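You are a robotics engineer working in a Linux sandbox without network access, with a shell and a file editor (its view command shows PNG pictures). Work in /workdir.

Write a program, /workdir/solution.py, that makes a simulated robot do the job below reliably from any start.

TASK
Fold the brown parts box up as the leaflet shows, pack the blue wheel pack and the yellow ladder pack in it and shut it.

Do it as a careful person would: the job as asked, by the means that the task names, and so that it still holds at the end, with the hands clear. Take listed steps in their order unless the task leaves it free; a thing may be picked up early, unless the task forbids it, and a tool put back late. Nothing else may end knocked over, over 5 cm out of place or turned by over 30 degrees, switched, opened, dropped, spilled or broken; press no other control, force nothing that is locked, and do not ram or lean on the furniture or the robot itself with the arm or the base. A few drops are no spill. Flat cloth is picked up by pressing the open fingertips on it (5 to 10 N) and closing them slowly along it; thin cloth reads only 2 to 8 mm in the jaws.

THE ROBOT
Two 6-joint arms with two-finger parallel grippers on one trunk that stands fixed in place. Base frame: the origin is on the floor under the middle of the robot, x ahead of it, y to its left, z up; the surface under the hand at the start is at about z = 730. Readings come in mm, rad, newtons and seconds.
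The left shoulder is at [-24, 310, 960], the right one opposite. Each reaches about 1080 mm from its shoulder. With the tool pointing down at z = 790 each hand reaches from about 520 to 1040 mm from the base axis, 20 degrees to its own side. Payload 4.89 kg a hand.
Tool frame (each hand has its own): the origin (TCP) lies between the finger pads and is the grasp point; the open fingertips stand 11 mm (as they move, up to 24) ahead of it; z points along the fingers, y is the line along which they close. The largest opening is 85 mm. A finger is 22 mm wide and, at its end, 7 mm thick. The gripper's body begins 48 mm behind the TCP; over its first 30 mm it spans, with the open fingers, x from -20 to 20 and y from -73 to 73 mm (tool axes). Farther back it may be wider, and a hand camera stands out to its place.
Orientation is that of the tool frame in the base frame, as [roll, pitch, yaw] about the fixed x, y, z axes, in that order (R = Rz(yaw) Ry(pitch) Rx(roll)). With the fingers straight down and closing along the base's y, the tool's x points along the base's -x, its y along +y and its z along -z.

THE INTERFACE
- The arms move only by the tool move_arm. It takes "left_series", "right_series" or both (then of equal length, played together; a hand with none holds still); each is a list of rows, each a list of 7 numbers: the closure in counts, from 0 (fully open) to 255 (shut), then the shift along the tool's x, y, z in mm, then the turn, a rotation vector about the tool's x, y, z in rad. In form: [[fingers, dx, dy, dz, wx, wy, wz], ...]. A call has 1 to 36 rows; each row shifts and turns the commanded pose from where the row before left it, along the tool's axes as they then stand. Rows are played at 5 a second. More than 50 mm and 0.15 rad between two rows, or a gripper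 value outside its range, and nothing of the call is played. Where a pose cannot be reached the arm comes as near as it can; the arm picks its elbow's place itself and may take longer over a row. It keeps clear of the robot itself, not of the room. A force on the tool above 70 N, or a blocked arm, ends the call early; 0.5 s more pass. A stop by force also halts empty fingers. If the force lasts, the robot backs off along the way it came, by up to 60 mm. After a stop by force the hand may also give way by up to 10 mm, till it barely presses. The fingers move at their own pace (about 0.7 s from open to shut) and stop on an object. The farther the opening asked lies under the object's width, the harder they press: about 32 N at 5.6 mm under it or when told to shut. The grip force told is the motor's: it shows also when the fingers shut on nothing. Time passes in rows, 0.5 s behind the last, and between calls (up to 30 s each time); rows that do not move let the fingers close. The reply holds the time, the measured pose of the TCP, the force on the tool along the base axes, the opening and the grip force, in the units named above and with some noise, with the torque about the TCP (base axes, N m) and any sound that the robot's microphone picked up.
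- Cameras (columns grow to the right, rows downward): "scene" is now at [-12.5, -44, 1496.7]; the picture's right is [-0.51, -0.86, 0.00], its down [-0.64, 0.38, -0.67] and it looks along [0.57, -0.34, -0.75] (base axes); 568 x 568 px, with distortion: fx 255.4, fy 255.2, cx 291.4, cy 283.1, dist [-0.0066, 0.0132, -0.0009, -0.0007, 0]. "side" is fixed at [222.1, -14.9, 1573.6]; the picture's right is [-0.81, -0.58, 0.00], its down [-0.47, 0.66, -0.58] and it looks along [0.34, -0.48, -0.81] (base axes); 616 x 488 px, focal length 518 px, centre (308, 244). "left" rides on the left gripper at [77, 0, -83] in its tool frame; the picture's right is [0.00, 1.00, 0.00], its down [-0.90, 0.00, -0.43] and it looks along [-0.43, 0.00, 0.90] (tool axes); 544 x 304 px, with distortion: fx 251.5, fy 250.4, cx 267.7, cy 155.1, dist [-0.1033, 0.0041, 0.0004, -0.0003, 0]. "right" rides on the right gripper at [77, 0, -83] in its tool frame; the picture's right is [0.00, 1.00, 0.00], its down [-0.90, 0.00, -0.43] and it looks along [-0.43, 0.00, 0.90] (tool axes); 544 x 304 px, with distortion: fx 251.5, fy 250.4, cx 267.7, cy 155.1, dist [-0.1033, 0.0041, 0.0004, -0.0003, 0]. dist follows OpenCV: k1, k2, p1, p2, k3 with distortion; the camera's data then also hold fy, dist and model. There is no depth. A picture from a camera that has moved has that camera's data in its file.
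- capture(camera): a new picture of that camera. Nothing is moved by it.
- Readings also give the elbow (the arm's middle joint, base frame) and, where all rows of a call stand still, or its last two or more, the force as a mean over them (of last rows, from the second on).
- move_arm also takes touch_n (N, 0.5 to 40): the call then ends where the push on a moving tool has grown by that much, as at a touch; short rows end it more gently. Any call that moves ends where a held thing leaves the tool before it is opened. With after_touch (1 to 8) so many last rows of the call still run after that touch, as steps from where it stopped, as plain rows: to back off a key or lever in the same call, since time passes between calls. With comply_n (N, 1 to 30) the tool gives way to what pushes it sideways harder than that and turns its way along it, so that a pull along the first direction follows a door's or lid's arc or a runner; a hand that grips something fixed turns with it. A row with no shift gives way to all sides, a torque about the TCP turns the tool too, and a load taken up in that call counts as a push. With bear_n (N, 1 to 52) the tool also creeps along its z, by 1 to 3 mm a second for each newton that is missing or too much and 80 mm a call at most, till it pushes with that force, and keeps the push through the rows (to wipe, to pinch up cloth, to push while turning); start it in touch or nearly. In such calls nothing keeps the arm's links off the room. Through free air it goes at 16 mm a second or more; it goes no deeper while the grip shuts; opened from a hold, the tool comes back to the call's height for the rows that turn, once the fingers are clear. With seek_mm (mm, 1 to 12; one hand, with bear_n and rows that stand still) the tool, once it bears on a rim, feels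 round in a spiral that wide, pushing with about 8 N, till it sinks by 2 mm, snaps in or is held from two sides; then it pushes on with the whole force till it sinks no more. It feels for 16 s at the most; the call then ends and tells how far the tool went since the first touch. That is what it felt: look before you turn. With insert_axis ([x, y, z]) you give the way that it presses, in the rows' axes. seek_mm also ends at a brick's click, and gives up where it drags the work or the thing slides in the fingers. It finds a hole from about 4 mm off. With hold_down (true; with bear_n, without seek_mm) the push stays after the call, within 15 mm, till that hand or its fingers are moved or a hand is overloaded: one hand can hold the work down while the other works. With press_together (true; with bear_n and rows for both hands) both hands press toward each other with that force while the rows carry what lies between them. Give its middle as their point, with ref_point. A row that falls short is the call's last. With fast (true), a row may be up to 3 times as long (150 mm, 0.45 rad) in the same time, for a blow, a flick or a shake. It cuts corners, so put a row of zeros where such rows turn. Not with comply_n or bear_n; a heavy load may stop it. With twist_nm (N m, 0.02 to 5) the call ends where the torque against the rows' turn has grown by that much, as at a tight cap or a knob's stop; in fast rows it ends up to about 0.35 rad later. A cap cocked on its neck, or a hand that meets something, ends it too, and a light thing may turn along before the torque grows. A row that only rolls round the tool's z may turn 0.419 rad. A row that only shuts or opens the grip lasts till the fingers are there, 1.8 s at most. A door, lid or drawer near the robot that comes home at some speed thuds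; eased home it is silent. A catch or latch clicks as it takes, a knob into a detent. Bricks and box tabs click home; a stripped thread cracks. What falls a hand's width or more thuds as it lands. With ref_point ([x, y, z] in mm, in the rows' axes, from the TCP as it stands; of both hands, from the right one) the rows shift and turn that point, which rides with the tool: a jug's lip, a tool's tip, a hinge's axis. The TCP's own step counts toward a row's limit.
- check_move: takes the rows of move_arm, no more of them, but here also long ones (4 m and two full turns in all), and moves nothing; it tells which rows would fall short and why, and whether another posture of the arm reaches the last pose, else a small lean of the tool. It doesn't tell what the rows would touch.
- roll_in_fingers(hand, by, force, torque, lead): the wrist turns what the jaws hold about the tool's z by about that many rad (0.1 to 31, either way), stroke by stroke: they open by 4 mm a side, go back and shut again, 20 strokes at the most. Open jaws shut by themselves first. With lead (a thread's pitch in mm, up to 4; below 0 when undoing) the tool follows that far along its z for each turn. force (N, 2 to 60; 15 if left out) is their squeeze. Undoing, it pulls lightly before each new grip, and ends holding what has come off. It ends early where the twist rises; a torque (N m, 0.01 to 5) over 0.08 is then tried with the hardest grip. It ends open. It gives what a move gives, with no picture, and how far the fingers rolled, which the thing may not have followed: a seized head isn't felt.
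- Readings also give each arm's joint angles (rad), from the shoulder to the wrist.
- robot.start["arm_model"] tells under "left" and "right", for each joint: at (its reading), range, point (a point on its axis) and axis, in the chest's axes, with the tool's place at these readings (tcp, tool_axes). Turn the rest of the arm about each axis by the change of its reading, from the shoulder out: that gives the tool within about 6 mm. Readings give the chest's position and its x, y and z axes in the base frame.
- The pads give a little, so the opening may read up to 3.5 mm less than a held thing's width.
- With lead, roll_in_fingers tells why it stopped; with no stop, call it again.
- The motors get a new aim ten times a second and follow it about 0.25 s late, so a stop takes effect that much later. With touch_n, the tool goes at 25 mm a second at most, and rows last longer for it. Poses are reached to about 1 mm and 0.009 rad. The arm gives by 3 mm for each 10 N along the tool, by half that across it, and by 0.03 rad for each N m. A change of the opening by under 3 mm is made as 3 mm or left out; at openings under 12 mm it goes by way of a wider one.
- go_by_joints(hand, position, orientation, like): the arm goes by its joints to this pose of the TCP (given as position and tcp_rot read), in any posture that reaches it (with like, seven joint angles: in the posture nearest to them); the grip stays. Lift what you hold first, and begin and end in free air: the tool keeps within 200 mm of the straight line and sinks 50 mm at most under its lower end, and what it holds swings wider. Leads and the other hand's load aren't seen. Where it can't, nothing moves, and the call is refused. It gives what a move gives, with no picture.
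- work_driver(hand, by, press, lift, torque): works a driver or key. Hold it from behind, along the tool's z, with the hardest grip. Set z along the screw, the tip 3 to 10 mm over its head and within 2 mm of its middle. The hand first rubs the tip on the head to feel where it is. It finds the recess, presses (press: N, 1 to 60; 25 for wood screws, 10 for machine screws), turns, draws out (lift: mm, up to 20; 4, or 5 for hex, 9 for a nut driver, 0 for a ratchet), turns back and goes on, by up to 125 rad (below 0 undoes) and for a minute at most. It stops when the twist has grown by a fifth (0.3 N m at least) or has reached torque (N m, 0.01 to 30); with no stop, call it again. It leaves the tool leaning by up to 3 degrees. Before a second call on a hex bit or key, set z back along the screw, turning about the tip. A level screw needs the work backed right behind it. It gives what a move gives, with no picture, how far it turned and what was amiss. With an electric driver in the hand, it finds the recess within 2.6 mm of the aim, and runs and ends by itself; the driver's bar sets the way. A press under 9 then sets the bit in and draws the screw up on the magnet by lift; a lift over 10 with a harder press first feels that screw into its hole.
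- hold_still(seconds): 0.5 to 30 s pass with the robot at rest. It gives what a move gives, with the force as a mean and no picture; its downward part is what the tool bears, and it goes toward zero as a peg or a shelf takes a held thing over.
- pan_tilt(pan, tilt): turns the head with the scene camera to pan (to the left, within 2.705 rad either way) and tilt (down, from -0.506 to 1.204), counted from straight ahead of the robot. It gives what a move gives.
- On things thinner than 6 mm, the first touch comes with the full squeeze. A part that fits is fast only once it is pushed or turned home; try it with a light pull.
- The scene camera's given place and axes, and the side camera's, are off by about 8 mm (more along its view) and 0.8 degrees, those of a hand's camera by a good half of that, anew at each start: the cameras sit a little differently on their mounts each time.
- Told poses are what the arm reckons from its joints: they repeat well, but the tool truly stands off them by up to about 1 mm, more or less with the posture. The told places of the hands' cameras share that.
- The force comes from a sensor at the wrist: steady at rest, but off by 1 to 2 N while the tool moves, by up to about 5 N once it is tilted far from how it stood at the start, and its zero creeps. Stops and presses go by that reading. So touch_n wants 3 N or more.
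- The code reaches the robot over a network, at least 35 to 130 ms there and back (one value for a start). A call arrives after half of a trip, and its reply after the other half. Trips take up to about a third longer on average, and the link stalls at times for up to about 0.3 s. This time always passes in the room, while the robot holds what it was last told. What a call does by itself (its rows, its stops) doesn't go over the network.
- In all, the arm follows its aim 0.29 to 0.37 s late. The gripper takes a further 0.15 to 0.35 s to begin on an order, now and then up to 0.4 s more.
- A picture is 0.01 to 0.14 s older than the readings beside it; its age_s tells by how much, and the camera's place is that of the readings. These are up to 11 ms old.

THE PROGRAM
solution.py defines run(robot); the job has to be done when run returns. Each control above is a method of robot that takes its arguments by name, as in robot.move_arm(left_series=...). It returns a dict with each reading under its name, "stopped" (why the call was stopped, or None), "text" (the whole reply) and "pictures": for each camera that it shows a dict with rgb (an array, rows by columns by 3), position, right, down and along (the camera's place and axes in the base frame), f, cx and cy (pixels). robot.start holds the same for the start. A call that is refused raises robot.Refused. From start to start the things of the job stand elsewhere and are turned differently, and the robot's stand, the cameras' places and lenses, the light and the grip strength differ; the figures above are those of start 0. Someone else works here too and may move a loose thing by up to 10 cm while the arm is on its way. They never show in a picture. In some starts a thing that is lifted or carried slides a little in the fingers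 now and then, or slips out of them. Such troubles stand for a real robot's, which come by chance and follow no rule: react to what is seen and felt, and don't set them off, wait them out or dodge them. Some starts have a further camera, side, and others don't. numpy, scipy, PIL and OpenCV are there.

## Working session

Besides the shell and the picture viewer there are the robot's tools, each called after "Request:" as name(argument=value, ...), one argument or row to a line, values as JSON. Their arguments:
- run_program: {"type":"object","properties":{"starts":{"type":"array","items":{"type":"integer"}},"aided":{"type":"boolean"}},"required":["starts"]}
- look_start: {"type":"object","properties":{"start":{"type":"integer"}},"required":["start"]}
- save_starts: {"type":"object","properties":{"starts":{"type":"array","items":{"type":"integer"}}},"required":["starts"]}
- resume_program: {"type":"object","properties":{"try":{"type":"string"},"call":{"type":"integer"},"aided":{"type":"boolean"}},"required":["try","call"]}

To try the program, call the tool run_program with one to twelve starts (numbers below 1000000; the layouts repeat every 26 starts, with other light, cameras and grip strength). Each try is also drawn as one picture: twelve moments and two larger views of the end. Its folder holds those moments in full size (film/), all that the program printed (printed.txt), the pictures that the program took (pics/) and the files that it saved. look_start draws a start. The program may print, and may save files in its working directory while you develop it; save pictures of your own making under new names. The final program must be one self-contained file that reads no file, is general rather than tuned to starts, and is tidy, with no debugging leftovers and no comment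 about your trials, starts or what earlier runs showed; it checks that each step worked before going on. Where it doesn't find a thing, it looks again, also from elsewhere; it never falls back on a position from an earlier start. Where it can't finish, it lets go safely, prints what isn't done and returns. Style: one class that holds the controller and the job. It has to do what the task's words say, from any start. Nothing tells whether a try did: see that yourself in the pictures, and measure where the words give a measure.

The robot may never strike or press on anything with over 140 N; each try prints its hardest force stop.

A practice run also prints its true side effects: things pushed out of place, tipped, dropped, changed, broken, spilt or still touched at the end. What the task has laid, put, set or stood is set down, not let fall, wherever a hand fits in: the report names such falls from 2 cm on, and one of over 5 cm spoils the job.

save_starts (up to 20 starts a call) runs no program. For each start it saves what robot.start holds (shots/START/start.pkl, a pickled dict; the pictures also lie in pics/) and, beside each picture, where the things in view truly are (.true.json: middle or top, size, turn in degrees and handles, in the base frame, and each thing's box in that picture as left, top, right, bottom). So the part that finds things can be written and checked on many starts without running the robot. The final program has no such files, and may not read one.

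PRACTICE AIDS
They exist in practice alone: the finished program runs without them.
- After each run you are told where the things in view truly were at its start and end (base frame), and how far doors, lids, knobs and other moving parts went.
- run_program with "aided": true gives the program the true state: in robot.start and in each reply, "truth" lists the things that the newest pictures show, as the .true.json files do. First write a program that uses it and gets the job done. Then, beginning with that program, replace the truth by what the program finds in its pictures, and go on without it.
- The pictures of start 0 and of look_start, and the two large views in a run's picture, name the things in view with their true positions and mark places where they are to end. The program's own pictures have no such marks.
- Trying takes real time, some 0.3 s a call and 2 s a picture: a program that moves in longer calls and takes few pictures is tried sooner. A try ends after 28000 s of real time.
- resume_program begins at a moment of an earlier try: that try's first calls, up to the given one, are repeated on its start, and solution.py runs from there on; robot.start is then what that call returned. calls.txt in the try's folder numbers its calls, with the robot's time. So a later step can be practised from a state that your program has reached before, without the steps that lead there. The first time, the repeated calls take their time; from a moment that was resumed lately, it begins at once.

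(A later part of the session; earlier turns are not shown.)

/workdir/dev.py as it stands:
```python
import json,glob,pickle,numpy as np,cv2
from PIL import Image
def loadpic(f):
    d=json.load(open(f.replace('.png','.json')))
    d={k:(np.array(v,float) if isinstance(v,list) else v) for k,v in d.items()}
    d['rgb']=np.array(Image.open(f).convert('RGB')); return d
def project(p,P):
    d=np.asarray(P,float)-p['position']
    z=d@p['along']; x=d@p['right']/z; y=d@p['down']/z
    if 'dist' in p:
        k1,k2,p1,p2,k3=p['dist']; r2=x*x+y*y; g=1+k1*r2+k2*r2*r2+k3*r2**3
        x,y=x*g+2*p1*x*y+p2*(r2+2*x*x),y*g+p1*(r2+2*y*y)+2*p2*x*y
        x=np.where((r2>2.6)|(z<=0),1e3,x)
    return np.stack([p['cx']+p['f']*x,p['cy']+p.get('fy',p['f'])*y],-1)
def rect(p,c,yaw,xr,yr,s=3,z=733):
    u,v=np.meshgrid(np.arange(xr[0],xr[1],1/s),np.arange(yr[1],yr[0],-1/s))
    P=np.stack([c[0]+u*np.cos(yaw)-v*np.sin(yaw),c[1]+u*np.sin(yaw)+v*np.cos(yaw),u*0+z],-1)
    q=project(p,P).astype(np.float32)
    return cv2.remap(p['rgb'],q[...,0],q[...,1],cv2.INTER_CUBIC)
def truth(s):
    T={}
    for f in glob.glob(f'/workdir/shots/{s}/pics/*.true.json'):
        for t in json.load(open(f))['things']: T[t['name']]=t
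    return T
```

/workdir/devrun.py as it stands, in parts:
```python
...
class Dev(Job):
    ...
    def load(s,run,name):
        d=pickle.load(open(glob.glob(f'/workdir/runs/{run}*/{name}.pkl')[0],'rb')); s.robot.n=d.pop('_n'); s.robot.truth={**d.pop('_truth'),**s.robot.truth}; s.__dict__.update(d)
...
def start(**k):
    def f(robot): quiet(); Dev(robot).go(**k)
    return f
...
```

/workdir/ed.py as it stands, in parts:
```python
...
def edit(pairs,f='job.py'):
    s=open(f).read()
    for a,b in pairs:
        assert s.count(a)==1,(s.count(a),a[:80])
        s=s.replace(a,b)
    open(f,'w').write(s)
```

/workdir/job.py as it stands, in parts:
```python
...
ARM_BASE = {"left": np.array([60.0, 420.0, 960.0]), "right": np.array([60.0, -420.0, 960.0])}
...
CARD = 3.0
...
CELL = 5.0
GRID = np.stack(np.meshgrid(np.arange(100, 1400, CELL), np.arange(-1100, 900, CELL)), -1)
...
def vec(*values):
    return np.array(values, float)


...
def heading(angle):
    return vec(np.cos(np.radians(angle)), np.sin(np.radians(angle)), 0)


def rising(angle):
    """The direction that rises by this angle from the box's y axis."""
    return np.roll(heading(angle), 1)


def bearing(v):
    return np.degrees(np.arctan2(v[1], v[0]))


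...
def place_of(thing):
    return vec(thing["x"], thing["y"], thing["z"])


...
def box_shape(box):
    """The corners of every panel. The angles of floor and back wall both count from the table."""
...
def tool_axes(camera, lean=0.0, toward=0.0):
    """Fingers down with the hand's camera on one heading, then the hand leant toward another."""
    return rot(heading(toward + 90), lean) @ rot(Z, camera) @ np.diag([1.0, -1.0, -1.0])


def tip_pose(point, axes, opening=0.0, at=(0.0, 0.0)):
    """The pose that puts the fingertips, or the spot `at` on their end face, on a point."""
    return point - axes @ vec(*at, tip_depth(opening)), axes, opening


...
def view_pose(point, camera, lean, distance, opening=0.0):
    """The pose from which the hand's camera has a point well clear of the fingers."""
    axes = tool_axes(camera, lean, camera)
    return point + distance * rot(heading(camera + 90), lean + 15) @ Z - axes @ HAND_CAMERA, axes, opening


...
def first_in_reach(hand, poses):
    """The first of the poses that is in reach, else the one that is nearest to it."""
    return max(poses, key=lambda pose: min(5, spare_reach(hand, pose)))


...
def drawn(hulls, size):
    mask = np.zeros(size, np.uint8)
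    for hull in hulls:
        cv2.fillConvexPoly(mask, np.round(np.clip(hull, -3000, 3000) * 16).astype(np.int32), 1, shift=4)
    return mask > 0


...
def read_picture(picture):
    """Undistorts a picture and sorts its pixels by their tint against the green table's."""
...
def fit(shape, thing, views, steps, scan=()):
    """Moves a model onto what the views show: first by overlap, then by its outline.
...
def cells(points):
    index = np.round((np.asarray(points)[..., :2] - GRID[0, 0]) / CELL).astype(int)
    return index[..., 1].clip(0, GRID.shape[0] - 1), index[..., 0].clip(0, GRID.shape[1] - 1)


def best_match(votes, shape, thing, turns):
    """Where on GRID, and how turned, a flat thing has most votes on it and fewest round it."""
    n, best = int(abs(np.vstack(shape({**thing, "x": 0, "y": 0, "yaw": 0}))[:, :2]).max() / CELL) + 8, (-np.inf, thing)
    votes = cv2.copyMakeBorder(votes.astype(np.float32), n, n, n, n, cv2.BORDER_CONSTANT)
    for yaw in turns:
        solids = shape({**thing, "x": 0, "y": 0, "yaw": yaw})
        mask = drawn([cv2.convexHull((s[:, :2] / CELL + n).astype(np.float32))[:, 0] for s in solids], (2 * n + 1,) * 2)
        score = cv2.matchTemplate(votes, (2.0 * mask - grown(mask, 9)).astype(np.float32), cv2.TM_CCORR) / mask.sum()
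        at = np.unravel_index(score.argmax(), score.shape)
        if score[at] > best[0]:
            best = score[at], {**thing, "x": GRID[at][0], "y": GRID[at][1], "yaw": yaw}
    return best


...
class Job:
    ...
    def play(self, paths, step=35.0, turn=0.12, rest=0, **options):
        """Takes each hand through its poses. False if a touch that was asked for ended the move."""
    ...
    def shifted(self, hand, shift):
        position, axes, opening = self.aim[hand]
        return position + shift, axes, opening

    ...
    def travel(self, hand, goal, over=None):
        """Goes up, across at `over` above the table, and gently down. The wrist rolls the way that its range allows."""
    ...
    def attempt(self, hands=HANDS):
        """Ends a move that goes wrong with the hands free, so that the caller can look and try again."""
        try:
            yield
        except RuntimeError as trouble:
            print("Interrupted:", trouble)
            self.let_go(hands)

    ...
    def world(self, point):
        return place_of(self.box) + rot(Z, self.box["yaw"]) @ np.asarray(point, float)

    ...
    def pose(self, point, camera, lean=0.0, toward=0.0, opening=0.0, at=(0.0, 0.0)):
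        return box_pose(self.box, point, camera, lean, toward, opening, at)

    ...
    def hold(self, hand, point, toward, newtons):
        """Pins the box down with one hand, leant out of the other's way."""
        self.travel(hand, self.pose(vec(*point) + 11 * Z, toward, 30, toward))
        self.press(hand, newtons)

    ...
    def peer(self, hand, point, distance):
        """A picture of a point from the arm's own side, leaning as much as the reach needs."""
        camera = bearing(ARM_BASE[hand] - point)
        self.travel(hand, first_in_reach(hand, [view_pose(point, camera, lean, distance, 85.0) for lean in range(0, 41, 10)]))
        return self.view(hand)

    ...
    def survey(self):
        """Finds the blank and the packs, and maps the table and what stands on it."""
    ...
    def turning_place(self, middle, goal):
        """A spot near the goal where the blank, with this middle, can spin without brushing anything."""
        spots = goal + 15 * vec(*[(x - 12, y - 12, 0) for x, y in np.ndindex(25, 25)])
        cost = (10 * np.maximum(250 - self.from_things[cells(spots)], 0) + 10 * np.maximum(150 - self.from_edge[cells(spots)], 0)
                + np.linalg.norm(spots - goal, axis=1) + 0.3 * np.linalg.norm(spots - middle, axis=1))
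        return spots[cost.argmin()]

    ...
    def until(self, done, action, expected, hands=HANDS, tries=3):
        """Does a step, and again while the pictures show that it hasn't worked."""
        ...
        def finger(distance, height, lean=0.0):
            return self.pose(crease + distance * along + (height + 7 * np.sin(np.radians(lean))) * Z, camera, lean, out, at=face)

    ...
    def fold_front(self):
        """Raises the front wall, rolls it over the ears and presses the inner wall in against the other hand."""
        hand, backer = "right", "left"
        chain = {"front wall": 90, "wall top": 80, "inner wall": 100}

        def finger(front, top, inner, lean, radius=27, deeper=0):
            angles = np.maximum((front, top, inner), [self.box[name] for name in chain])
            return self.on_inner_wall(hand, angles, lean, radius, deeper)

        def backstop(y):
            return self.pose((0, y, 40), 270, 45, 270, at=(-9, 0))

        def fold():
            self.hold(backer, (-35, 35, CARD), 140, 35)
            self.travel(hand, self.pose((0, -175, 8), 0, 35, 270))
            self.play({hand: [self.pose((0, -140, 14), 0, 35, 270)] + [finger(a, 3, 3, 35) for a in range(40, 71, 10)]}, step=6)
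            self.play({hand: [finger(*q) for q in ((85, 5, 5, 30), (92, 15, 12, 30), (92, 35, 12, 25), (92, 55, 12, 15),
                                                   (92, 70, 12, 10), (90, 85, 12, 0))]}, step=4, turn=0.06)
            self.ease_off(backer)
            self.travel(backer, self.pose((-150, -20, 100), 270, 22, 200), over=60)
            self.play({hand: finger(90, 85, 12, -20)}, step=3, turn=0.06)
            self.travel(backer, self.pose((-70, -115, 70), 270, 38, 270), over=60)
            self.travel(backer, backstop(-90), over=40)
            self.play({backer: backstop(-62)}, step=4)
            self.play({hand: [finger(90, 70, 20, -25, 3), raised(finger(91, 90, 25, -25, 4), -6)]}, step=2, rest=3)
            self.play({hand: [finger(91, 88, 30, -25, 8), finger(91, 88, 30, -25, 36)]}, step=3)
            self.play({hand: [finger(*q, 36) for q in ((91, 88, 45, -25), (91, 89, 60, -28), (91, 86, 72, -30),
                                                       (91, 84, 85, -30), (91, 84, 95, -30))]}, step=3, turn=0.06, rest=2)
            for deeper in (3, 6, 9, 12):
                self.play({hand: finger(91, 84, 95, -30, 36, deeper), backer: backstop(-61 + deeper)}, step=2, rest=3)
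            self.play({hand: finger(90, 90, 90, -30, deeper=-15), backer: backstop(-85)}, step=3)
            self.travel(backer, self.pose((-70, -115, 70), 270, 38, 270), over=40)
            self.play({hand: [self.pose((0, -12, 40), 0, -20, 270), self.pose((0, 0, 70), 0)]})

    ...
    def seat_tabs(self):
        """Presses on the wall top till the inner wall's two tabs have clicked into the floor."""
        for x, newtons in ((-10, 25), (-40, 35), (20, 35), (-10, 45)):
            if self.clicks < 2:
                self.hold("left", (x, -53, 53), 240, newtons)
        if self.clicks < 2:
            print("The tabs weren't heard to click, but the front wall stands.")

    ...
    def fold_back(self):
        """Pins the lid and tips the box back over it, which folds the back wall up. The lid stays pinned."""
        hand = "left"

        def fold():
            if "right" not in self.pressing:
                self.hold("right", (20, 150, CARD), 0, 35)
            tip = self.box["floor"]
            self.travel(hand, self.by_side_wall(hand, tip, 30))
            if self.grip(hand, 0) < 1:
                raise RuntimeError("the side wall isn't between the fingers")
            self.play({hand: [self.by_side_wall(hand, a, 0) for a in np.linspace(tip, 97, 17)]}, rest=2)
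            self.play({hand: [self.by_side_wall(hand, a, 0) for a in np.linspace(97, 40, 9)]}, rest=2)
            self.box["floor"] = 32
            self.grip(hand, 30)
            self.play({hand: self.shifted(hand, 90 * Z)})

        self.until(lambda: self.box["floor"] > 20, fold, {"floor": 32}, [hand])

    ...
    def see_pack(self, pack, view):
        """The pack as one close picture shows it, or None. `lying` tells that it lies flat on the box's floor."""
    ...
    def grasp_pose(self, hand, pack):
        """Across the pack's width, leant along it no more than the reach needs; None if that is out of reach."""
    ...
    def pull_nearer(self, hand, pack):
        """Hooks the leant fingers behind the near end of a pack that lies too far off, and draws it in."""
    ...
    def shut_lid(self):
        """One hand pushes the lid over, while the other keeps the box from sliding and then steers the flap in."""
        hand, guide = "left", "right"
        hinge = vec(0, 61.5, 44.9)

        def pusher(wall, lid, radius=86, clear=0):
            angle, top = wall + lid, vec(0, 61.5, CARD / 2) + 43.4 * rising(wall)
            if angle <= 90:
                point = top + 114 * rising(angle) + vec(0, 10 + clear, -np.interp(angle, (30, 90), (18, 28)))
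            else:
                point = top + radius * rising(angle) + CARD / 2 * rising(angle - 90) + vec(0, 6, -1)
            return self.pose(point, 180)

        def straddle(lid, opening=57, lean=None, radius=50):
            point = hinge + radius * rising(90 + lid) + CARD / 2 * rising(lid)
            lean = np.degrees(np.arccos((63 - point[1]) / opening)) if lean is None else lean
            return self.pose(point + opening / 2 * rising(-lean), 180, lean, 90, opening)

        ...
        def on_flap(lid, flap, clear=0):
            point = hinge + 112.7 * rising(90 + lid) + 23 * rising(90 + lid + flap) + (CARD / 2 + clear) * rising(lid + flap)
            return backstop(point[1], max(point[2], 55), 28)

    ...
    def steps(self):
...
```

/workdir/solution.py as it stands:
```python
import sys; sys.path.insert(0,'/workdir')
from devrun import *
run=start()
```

```bash
cd /workdir && cat > margins.py <<'E'
import sys,glob,re,collections,numpy as np
D=collections.defaultdict(list); S=collections.defaultdict(list)
for pat in sys.argv[1:]:
  for f in sorted(glob.glob(f'runs/{pat}*/log.txt')):
    step=-1
    for l in open(f):
        if '==' in l: step=int(l.split()[3])
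        elif ' look ' in l:
            m=re.search(r'seen (\d+) clash ([\d.]+)',l); S[step+1].append((int(m[1]),float(m[2])))
            v={k:(float(a),float(b)) for k,a,b in re.findall(r'(\w+)=(-?\d+)/(-?\d+|nan)',l)}
            if 'BW' in v and step==15: v={'SUM':tuple(np.add(v['BW'],v['LID']))}
            for k,ab in v.items(): D[step+1,k].append(ab)
for (s,k),v in sorted(D.items()):
    v=np.array(v); e=v[:,0]-v[:,1]; print(s,k,len(v),'seen',np.sort(v[:,0])[[0,1,-1]],'true',np.sort(v[:,1])[[0,-1]],'err',np.sort(e)[[0,-1]])
print(*[f"{s}:{min(a for a,b in v)}/{max(b for a,b in v):.3f}" for s,v in sorted(S.items())])
E
python margins.py 058 061 066 067 2>&1 | sed 's/\. / /g; s/\.\]/]/g'
```

```text
3 LBE 23 seen [-40 -40 -37] true [-39 -38] err [-1  1]
3 LFE 23 seen [-43 -42 -39] true [-39 -38] err [-4 -1]
3 LS 23 seen [86 87 91] true [86 88] err [-1  4]
4 RBE 23 seen [-40 -40 -37] true [-39 -37] err [-2  0]
4 RFE 23 seen [-45 -43 -39] true [-39 -37] err [-8 -1]
4 RS 23 seen [87 87 91] true [86 88] err [0 4]
5 RFE 23 seen [64 67 82] true [68 78] err [-4  4]
5 RS 23 seen [83 83 90] true [81 86] err [1 5]
6 LFE 23 seen [70 70 81] true [68 77] err [1 5]
6 LS 23 seen [82 83 90] true [81 87] err [1 5]
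7 FW 23 seen [16 20 29] true [15 29] err [-1  1]
8 FW 29 seen [ 89  89 132] true [89 90] err [-1 43]
8 IW 29 seen [ 99 100 162] true [ 98 104] err [-4 64]
8 WT 29 seen [13 73 96] true [75 81] err [-64  20]
10 RBE 20 seen [81 81 87] true [82 87] err [-2  2]
10 RS 20 seen [92 92 96] true [90 90] err [2 6]
11 LBE 20 seen [79 79 86] true [82 86] err [-3  1]
11 LS 20 seen [92 92 96] true [90 90] err [2 6]
12 floor 21 seen [19 34 39] true [nan nan] err [nan nan]
13 FL 20 seen [43 52 62] true [48 57] err [-5  6]
13 LW 20 seen [ 60  60 122] true [91 92] err [-32  31]
13 RW 20 seen [ 61  62 124] true [90 92] err [-29  33]
14 BW 20 seen [31 33 37] true [34 38] err [-5  0]
14 LID 20 seen [-1 -1  6] true [-0 -0] err [-1  6]
16 SUM 17 seen [179 180 191] true [181 183] err [-3  8]
3:1641/0.005 4:1736/0.006 5:1680/0.005 6:1593/0.004 7:1524/0.006 8:1301/0.019 10:1501/0.007 11:1432/0.005 12:633/0.004 13:593/0.007 14:1379/0.008 15:1290/0.011 16:658/0.006
```

```bash
cd /workdir && grep -H "floor=" runs/0{58,61,66,67}*/log.txt | sed 's#runs/##; s#/log.txt##' | cut -c1-120 | awk '{print $1,$4,$5,$7,$9,$10}' | column -c 200
```

```text
bash: column: command not found
```

```bash
cd /workdir && grep -H "floor=" runs/0{58,61,66,67}*/log.txt | sed 's#runs/##; s#/log.txt##' | cut -c1-120; sed -n '/== 11/,/== 14/p' $(grep -l "floor=19" runs/0{58,61,66,67}*/log.txt) | cut -c1-150
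```

```text
058_start26:205 t514 look err(0.6,1.6,-0.5,-0.4) tilt20 seen 732 clash 0.002 floor=19/nan
058_start26:214 t541 look err(0.7,1.2,-0.3,-0.2) tilt37 seen 741 clash 0.002 floor=37/nan
058_start31:198 t491 look err(-3.0,0.0,1.1,-0.1) tilt35 seen 671 clash 0.004 floor=36/nan
058_start32:198 t502 look err(1.0,-1.5,0.1,-0.1) tilt34 seen 649 clash 0.002 floor=34/nan
058_start36:207 t515 look err(-0.1,-1.7,0.8,-0.1) tilt36 seen 660 clash 0.002 floor=36/nan
058_start37:208 t546 look err(0.8,1.9,-0.2,-0.1) tilt39 seen 647 clash 0.002 floor=39/nan
061_start38:205 t492 look err(-1.7,-0.1,-0.0,0.1) tilt36 seen 694 clash 0.002 floor=37/nan
061_start40:197 t480 look err(-1.4,0.7,0.6,-0.0) tilt35 seen 675 clash 0.002 floor=36/nan
061_start41:207 t522 look err(-1.4,1.2,0.7,-0.3) tilt36 seen 654 clash 0.003 floor=37/nan
061_start42:207 t511 look err(0.5,-3.1,0.1,-0.8) tilt36 seen 633 clash 0.001 floor=37/nan
061_start46:205 t504 look err(0.7,-0.3,1.0,-0.6) tilt37 seen 721 clash 0.004 floor=37/nan
061_start70:207 t520 look err(-0.1,-2.2,-0.6,-0.7) tilt36 seen 640 clash 0.001 floor=36/nan
066_start47:209 t545 look err(-0.8,-0.8,0.0,-0.3) tilt36 seen 644 clash 0.003 floor=37/nan
066_start51:223 t553 look err(1.0,-0.4,0.5,0.8) tilt36 seen 659 clash 0.002 floor=37/nan
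066_start52:205 t512 look err(-1.6,-1.8,0.2,-0.3) tilt36 seen 736 clash 0.003 floor=35/nan
067_start53:189 t460 look err(1.3,-1.2,0.0,0.0) tilt36 seen 676 clash 0.003 floor=36/nan
067_start54:206 t513 look err(-1.8,0.0,0.4,0.1) tilt36 seen 691 clash 0.004 floor=37/nan
067_start55:207 t518 look err(0.6,0.2,1.5,0.3) tilt35 seen 686 clash 0.003 floor=36/nan
067_start74:208 t507 look err(-0.1,-0.8,0.4,0.2) tilt36 seen 664 clash 0.002 floor=37/nan
067_start75:207 t503 look err(-1.0,-2.6,0.8,-0.5) tilt34 seen 660 clash 0.002 floor=35/nan
067_start95:207 t496 look err(-1.6,-0.8,1.0,-0.2) tilt37 seen 633 clash 0.003 floor=37/nan
192 t477 == 11 fold the left back ear in
205 t514 look err(0.6,1.6,-0.5,-0.4) tilt20 seen 732 clash 0.002 floor=19/nan
214 t541 look err(0.7,1.2,-0.3,-0.2) tilt37 seen 741 clash 0.002 floor=37/nan
214 t541 == 12 fold the back wall up
224 t570 look err(0.5,1.3,-0.3,-0.4) tilt37 seen 690 clash 0.001 LW=60/92
233 t594 look err(0.2,1.3,-0.3,0.0) tilt37 seen 703 clash 0.001 FL=55/55
249 t637 look err(0.3,1.7,-0.3,0.1) tilt37 seen 599 clash 0.006 RW=107/92
249 t637 == 13 fold the lid's wings and flap
261 t667 look err(0.0,0.3,0.7,-0.2) seen 1426 clash 0.002 BW=35/37 LID=2/-0
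261 t667 == 14 stand the box up
```

```bash
cd /workdir && awk 'length>120 {print NR": "$0}' job.py; python -m pyflakes job.py 2>&1 | head; cat ed.py
```

```text
239:             "logs": logs, "lit": lit, "reddish": red > 0.205, "chroma": np.exp(logs[..., 1]) * abs(1 - np.exp(0.14 - yellow)),
470:         b = first_in_reach(hand, [(b + back * heading(bearing(ARM_BASE[hand] - b)), *goal[1:]) for back in range(0, 41, 5)])[0]
547:         self.travel(hand, first_in_reach(hand, [view_pose(point, camera, lean, distance, 85.0) for lean in range(0, 41, 10)]))
593:         views = [read_picture(self.state["pictures"][camera]) for camera in self.mounts if camera in self.state["pictures"]]
613:         blank = drawn([cv2.convexHull(((s[:, :2] - GRID[0, 0]) / CELL).astype(np.float32))[:, 0] for s in box_shape(self.box)],
642:             for camera, lean, distance, y in ((180 - own, 0, 330, 45), (270, 5, 400, 45), (own, 0, 230, 0), (own, 25, 400, 40)):
700:         cost = (10 * np.maximum(250 - self.from_things[cells(spots)], 0) + 10 * np.maximum(150 - self.from_edge[cells(spots)], 0)
765:             return self.pose(crease + distance * along + (height + 7 * np.sin(np.radians(lean))) * Z, camera, lean, out, at=face)
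861:             self.play({hand: [self.pose((0, -140, 14), 0, 35, 270)] + [finger(a, 3, 3, 35) for a in range(40, 71, 10)]}, step=6)
873:                                                        (91, 84, 85, -30), (91, 84, 95, -30))]}, step=3, turn=0.06, rest=2)
996:                 if np.linalg.norm((place_of(pack) - spot)[:2]) < 50 and distance <= 300 and (seen := self.see_pack(pack, view)):
1018:         hook = first_in_reach(hand, [tip_pose(spot, tool_axes(home, lean, home), at=(11, 0)) for lean in range(20, 49, 4)])
1035:         if not seen or np.linalg.norm((place_of(seen) - place_of(pack))[:2]) > 12 or not (pose := self.grasp_pose(hand, seen)):
1168:             point = hinge + 112.7 * rising(90 + lid) + 23 * rising(90 + lid + flap) + (CARD / 2 + clear) * rising(lid + flap)
1175:             self.play({hand: [pusher(*q) for q in ((30, 0), (45, 0), (60, 0), (75, 0), (90, 0), (90, 10), (90, 20), (90, 30),
1184:             self.play({hand: [straddle(78), straddle(84)], guide: [on_flap(76, 110), on_flap(82, 100)]}, step=1.5, rest=2)
1190:         self.until(lambda: self.box["back wall"] + self.box["lid"] > 174, shut, {"back wall": 88, "lid": 93, "flap": 86})
python3.13: No module named pyflakes
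import sys
def edit(pairs,f='job.py'):
    s=open(f).read()
    for a,b in pairs:
        assert s.count(a)==1,(s.count(a),a[:80])
        s=s.replace(a,b)
    open(f,'w').write(s)
```

```bash
cd /workdir && python - <<'E'
from ed import edit
edit([
('''            "logs": logs, "lit": lit, "reddish": red > 0.205, "chroma": np.exp(logs[..., 1]) * abs(1 - np.exp(0.14 - yellow)),
''','''            "logs": logs, "lit": lit, "reddish": red > 0.205,
            "chroma": np.exp(logs[..., 1]) * abs(1 - np.exp(0.14 - yellow)),
'''),
('''        b = first_in_reach(hand, [(b + back * heading(bearing(ARM_BASE[hand] - b)), *goal[1:]) for back in range(0, 41, 5)])[0]
''','''        home = heading(bearing(ARM_BASE[hand] - b))
        b = first_in_reach(hand, [(b + back * home, *goal[1:]) for back in range(0, 41, 5)])[0]
'''),
('''        self.travel(hand, first_in_reach(hand, [view_pose(point, camera, lean, distance, 85.0) for lean in range(0, 41, 10)]))
''','''        poses = [view_pose(point, camera, lean, distance, 85.0) for lean in range(0, 41, 10)]
        self.travel(hand, first_in_reach(hand, poses))
'''),
('''        views = [read_picture(self.state["pictures"][camera]) for camera in self.mounts if camera in self.state["pictures"]]
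''','''        pictures = self.state["pictures"]
        views = [read_picture(pictures[camera]) for camera in self.mounts if camera in pictures]
'''),
('''        blank = drawn([cv2.convexHull(((s[:, :2] - GRID[0, 0]) / CELL).astype(np.float32))[:, 0] for s in box_shape(self.box)],
                      green.shape)
''','''        blank = footprint(box_shape(self.box), GRID[0, 0], green.shape)
'''),
('''        mask = drawn([cv2.convexHull((s[:, :2] / CELL + n).astype(np.float32))[:, 0] for s in solids], (2 * n + 1,) * 2)
''','''        mask = footprint(solids, -n * CELL, (2 * n + 1,) * 2)
'''),
('''def best_match(votes''','''def footprint(solids, origin, size):
    """The cells that solids cover, seen from above."""
    return drawn([cv2.convexHull(((s[:, :2] - origin) / CELL).astype(np.float32))[:, 0] for s in solids], size)


def best_match(votes'''),
('''            for camera, lean, distance, y in ((180 - own, 0, 330, 45), (270, 5, 400, 45), (own, 0, 230, 0), (own, 25, 400, 40)):
''','''            for camera, lean, distance, y in ((180 - own, 0, 330, 45), (270, 5, 400, 45),
                                              (own, 0, 230, 0), (own, 25, 400, 40)):
'''),
('''        cost = (10 * np.maximum(250 - self.from_things[cells(spots)], 0) + 10 * np.maximum(150 - self.from_edge[cells(spots)], 0)
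                + np.linalg.norm(spots - goal, axis=1) + 0.3 * np.linalg.norm(spots - middle, axis=1))
''','''        at = cells(spots)
        cramped = np.maximum(250 - self.from_things[at], 0) + np.maximum(150 - self.from_edge[at], 0)
        cost = 10 * cramped + np.linalg.norm(spots - goal, axis=1) + 0.3 * np.linalg.norm(spots - middle, axis=1)
'''),
('''            return self.pose(crease + distance * along + (height + 7 * np.sin(np.radians(lean))) * Z, camera, lean, out, at=face)
''','''            point = crease + distance * along + (height + 7 * np.sin(np.radians(lean))) * Z
            return self.pose(point, camera, lean, out, at=face)
'''),
('''            self.play({hand: [self.pose((0, -140, 14), 0, 35, 270)] + [finger(a, 3, 3, 35) for a in range(40, 71, 10)]}, step=6)
            self.play({hand: [finger(*q) for q in ((85, 5, 5, 30), (92, 15, 12, 30), (92, 35, 12, 25), (92, 55, 12, 15),
                                                   (92, 70, 12, 10), (90, 85, 12, 0))]}, step=4, turn=0.06)
''','''            under = self.pose((0, -140, 14), 0, 35, 270)
            self.play({hand: [under] + [finger(angle, 3, 3, 35) for angle in range(40, 71, 10)]}, step=6)
            self.play({hand: [finger(*q) for q in roll_over]}, step=4, turn=0.06)
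'''),
('''            self.play({hand: [finger(*q, 36) for q in ((91, 88, 45, -25), (91, 89, 60, -28), (91, 86, 72, -30),
                                                       (91, 84, 85, -30), (91, 84, 95, -30))]}, step=3, turn=0.06, rest=2)
''','''            self.play({hand: [finger(*q, 36) for q in tuck_in]}, step=3, turn=0.06, rest=2)
'''),
('''        chain = {"front wall": 90, "wall top": 80, "inner wall": 100}
''','''        chain = {"front wall": 90, "wall top": 80, "inner wall": 100}
        roll_over = ((85, 5, 5, 30), (92, 15, 12, 30), (92, 35, 12, 25),
                     (92, 55, 12, 15), (92, 70, 12, 10), (90, 85, 12, 0))
        tuck_in = ((91, 88, 45, -25), (91, 89, 60, -28), (91, 86, 72, -30), (91, 84, 85, -30), (91, 84, 95, -30))
'''),
('''                if np.linalg.norm((place_of(pack) - spot)[:2]) < 50 and distance <= 300 and (seen := self.see_pack(pack, view)):
''','''                close = np.linalg.norm((place_of(pack) - spot)[:2]) < 50 and distance <= 300
                if close and (seen := self.see_pack(pack, view)):
'''),
('''        hook = first_in_reach(hand, [tip_pose(spot, tool_axes(home, lean, home), at=(11, 0)) for lean in range(20, 49, 4)])
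''','''        hooks = [tip_pose(spot, tool_axes(home, lean, home), at=(11, 0)) for lean in range(20, 49, 4)]
        hook = first_in_reach(hand, hooks)
'''),
('''        if not seen or np.linalg.norm((place_of(seen) - place_of(pack))[:2]) > 12 or not (pose := self.grasp_pose(hand, seen)):
''','''        still_there = seen and np.linalg.norm((place_of(seen) - place_of(pack))[:2]) <= 12
        if not still_there or not (pose := self.grasp_pose(hand, seen)):
'''),
('''            point = hinge + 112.7 * rising(90 + lid) + 23 * rising(90 + lid + flap) + (CARD / 2 + clear) * rising(lid + flap)
''','''            crease = hinge + 112.7 * rising(90 + lid)
            point = crease + 23 * rising(90 + lid + flap) + (CARD / 2 + clear) * rising(lid + flap)
'''),
('''            self.play({hand: [pusher(*q) for q in ((30, 0), (45, 0), (60, 0), (75, 0), (90, 0), (90, 10), (90, 20), (90, 30),
                                                   (90, 40, 80), (90, 50, 65))]}, step=6)
''','''            self.play({hand: [pusher(*q) for q in swing_over]}, step=6)
'''),
('''        hinge = vec(0, 61.5, 44.9)
''','''        hinge = vec(0, 61.5, 44.9)
        swing_over = ((30, 0), (45, 0), (60, 0), (75, 0), (90, 0),
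                      (90, 10), (90, 20), (90, 30), (90, 40, 80), (90, 50, 65))
'''),
('''            self.play({hand: [straddle(78), straddle(84)], guide: [on_flap(76, 110), on_flap(82, 100)]}, step=1.5, rest=2)
''','''            self.play({hand: [straddle(78), straddle(84)], guide: [on_flap(76, 110), on_flap(82, 100)]},
                      step=1.5, rest=2)
'''),
('''        self.until(lambda: self.box["back wall"] + self.box["lid"] > 174, shut, {"back wall": 88, "lid": 93, "flap": 86})
''','''        self.until(lambda: self.box["back wall"] + self.box["lid"] > 174, shut,
                   {"back wall": 88, "lid": 93, "flap": 86})
'''),
('self.box["floor"] > 20','self.box["floor"] > 27'),
('''            if self.clicks < 2:
                self.hold("left", (x, -53, 53), 240, newtons)
''','''            if self.clicks < 2:
                with self.attempt():
                    self.hold("left", (x, -53, 53), 240, newtons)
'''),
])
E
awk 'length>120 {print NR": "$0}' job.py; python -c "import job" && cp job_v5.py job_old.py && cat t_survey.py | head -40
```

```text
from job import *
import dev,pickle,time,dry
class R:
    def __init__(s,st): s.start=st
class S(Job):
    def stand_aside(s,h): pass
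    def see_blank(s,h): s.box=fit(box_shape,s.box,[read_picture(s.state['pictures'][c]) for c in HANDS],BOX_STEPS)
    def view(s,c): return read_picture(s.state['pictures'][c])
ims=[]
for n in range(26):
    j=S(R(pickle.load(open(f'shots/{n}/start.pkl','rb')))); T=dev.truth(n); t=time.time(); j.survey(); t=time.time()-t; w=j.work_place
    goal=place_of(w)+40*heading(w['yaw']+90); sp=j.turning_place(j.world((0,40,0)),goal)
    pe=[(np.linalg.norm(place_of(j.packs[c])[:2]-T[k]['centre'][:2]) if j.packs[c] else -1) for c,k in(('blue','blue wheel pack'),('yellow','yellow ladder pack'))]
    log,_=dry.dry(w['x'],w['y'],w['yaw'])
    print(n,'%.1fs place %.0f %.0f %.0f'%(t,w['x'],w['y'],w['yaw']),'from %.0f %.0f %.0f'%(j.box['x'],j.box['y'],wrap(j.box['yaw'])),
      'edge %.0f things %.0f arms %.0f reach %.0f roll %.0f near %.0f'%(j.from_edge[cells(place_of(w)+prism(mirrored((82,-62),(135,0),(125,200),(60,265)),0)@rot(Z,w['yaw']).T)].min(),j.from_things[cells(place_of(w)+prism(mirrored((82,-150),(135,0),(125,200),(60,265)),0)@rot(Z,w['yaw']).T)].min(),min(dry.armgap(P) for _,_,P,m in log[::4]),min(spare_reach(h,P[h]) for _,_,P,m in log for h in m),min(175-abs(wrist_roll(h,P[h])) for _,_,P,m in log for h in m),min(np.hypot(*(P[h][0]-242*P[h][1][:,2])[:2]) for _,_,P,m in log for h in m)))
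    im=np.dstack([j.from_things==0,j.table,j.from_things==0]).astype(np.uint8)*150
    for b,c in((j.box,(0,0,255)),({**j.box,**w},(255,255,255))):
        for s in box_shape(b): cv2.polylines(im,[cv2.convexHull(((s[:,:2]-GRID[0,0])/CELL).astype(np.int32))],True,c)
    cv2.circle(im,tuple(int(v) for v in (sp[:2]-GRID[0,0])/CELL),43,(255,255,0))
    im=np.ascontiguousarray(im.transpose(1,0,2)[::-1,::-1][30:,30:350]); cv2.putText(im,str(n),(3,15),0,.5,(255,255,0),1); ims.append(im)
ims+=[ims[0]*0]*4
cv2.imwrite('m.png',np.vstack([np.hstack(ims[i:i+5]) for i in range(0,30,5)]))
```

```bash
cd /workdir && cat > t_same.py <<'E'
import pickle,numpy as np,job as N,job_old as O
from scipy.spatial.transform import Rotation
class R:
    Refused=Exception
    def __init__(s,st): s.start=st; s.rows=[]
    def move_arm(s,**k):
        s.rows+=[r for h in('left','right') for r in k.get(h+'_series',[])]
        st=dict(s.j.state); st['stopped']=None
        for h in('left','right'):
            p,r=s.j.aim[h][:2]
            for row in k.get(h+'_series',[]): p=p+r@row[1:4]; r=r@Rotation.from_rotvec(row[4:]).as_matrix()
            st[h+'_position']=p; st[h+'_tcp_rot']=Rotation.from_matrix(r).as_euler('xyz'); st[h+'_width']=3
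        return st
def go(M,n):
    class S(M.Job):
        def see_blank(s,h): s.box=M.fit(M.box_shape,s.box,[M.read_picture(s.state['pictures'][c]) for c in M.HANDS],M.BOX_STEPS)
        def view(s,c): return M.read_picture(s.state['pictures'][c])
        def until(s,d,a,e,*k): a(); s.box.update(e)
        def look(s,e=None,**k): s.box.update(e or {})
        def touch(s,h,sh,*a): s.play({h:s.shifted(h,0.4*sh)}); return True
    r=R(pickle.load(open(f'shots/{n}/start.pkl','rb'))); j=r.j=S(r); j.survey()
    sp=j.turning_place(j.world((0,40,0)),M.place_of(j.work_place)); j.box.update(j.work_place)
    for i,(name,f) in enumerate(j.steps()):
        if 3<=i and i!=15: f()
    j.peer('right',M.vec(1000,-150,747),250); j.pull_nearer('right',{'colour':'blue','x':1068,'y':-160,'z':747,'yaw':-98,'pitch':0})
    return np.array(r.rows),sp,j.from_things
for n in(0,9,22):
    a,b=go(N,n),go(O,n); print(n,a[0].shape,[float(abs(x-y).max()) for x,y in zip(a,b)])
E
python t_same.py && cp job.py solution.py && cp job.py job_v6.py && grep -n "open(\|import \|pickle" solution.py
```

```text
The tabs weren't heard to click, but the front wall stands.
The tabs weren't heard to click, but the front wall stands.
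0 (1823, 7) [0.0, 0.0, 0.0]
The tabs weren't heard to click, but the front wall stands.
The tabs weren't heard to click, but the front wall stands.
9 (1809, 7) [0.0, 0.0, 0.0]
The tabs weren't heard to click, but the front wall stands.
The tabs weren't heard to click, but the front wall stands.
22 (1810, 7) [0.0, 0.0, 0.0]
7:import contextlib
8:import itertools
9:import re
11:import cv2
12:import numpy as np
13:from scipy.optimize import least_squares
14:from scipy.spatial.transform import Rotation
```

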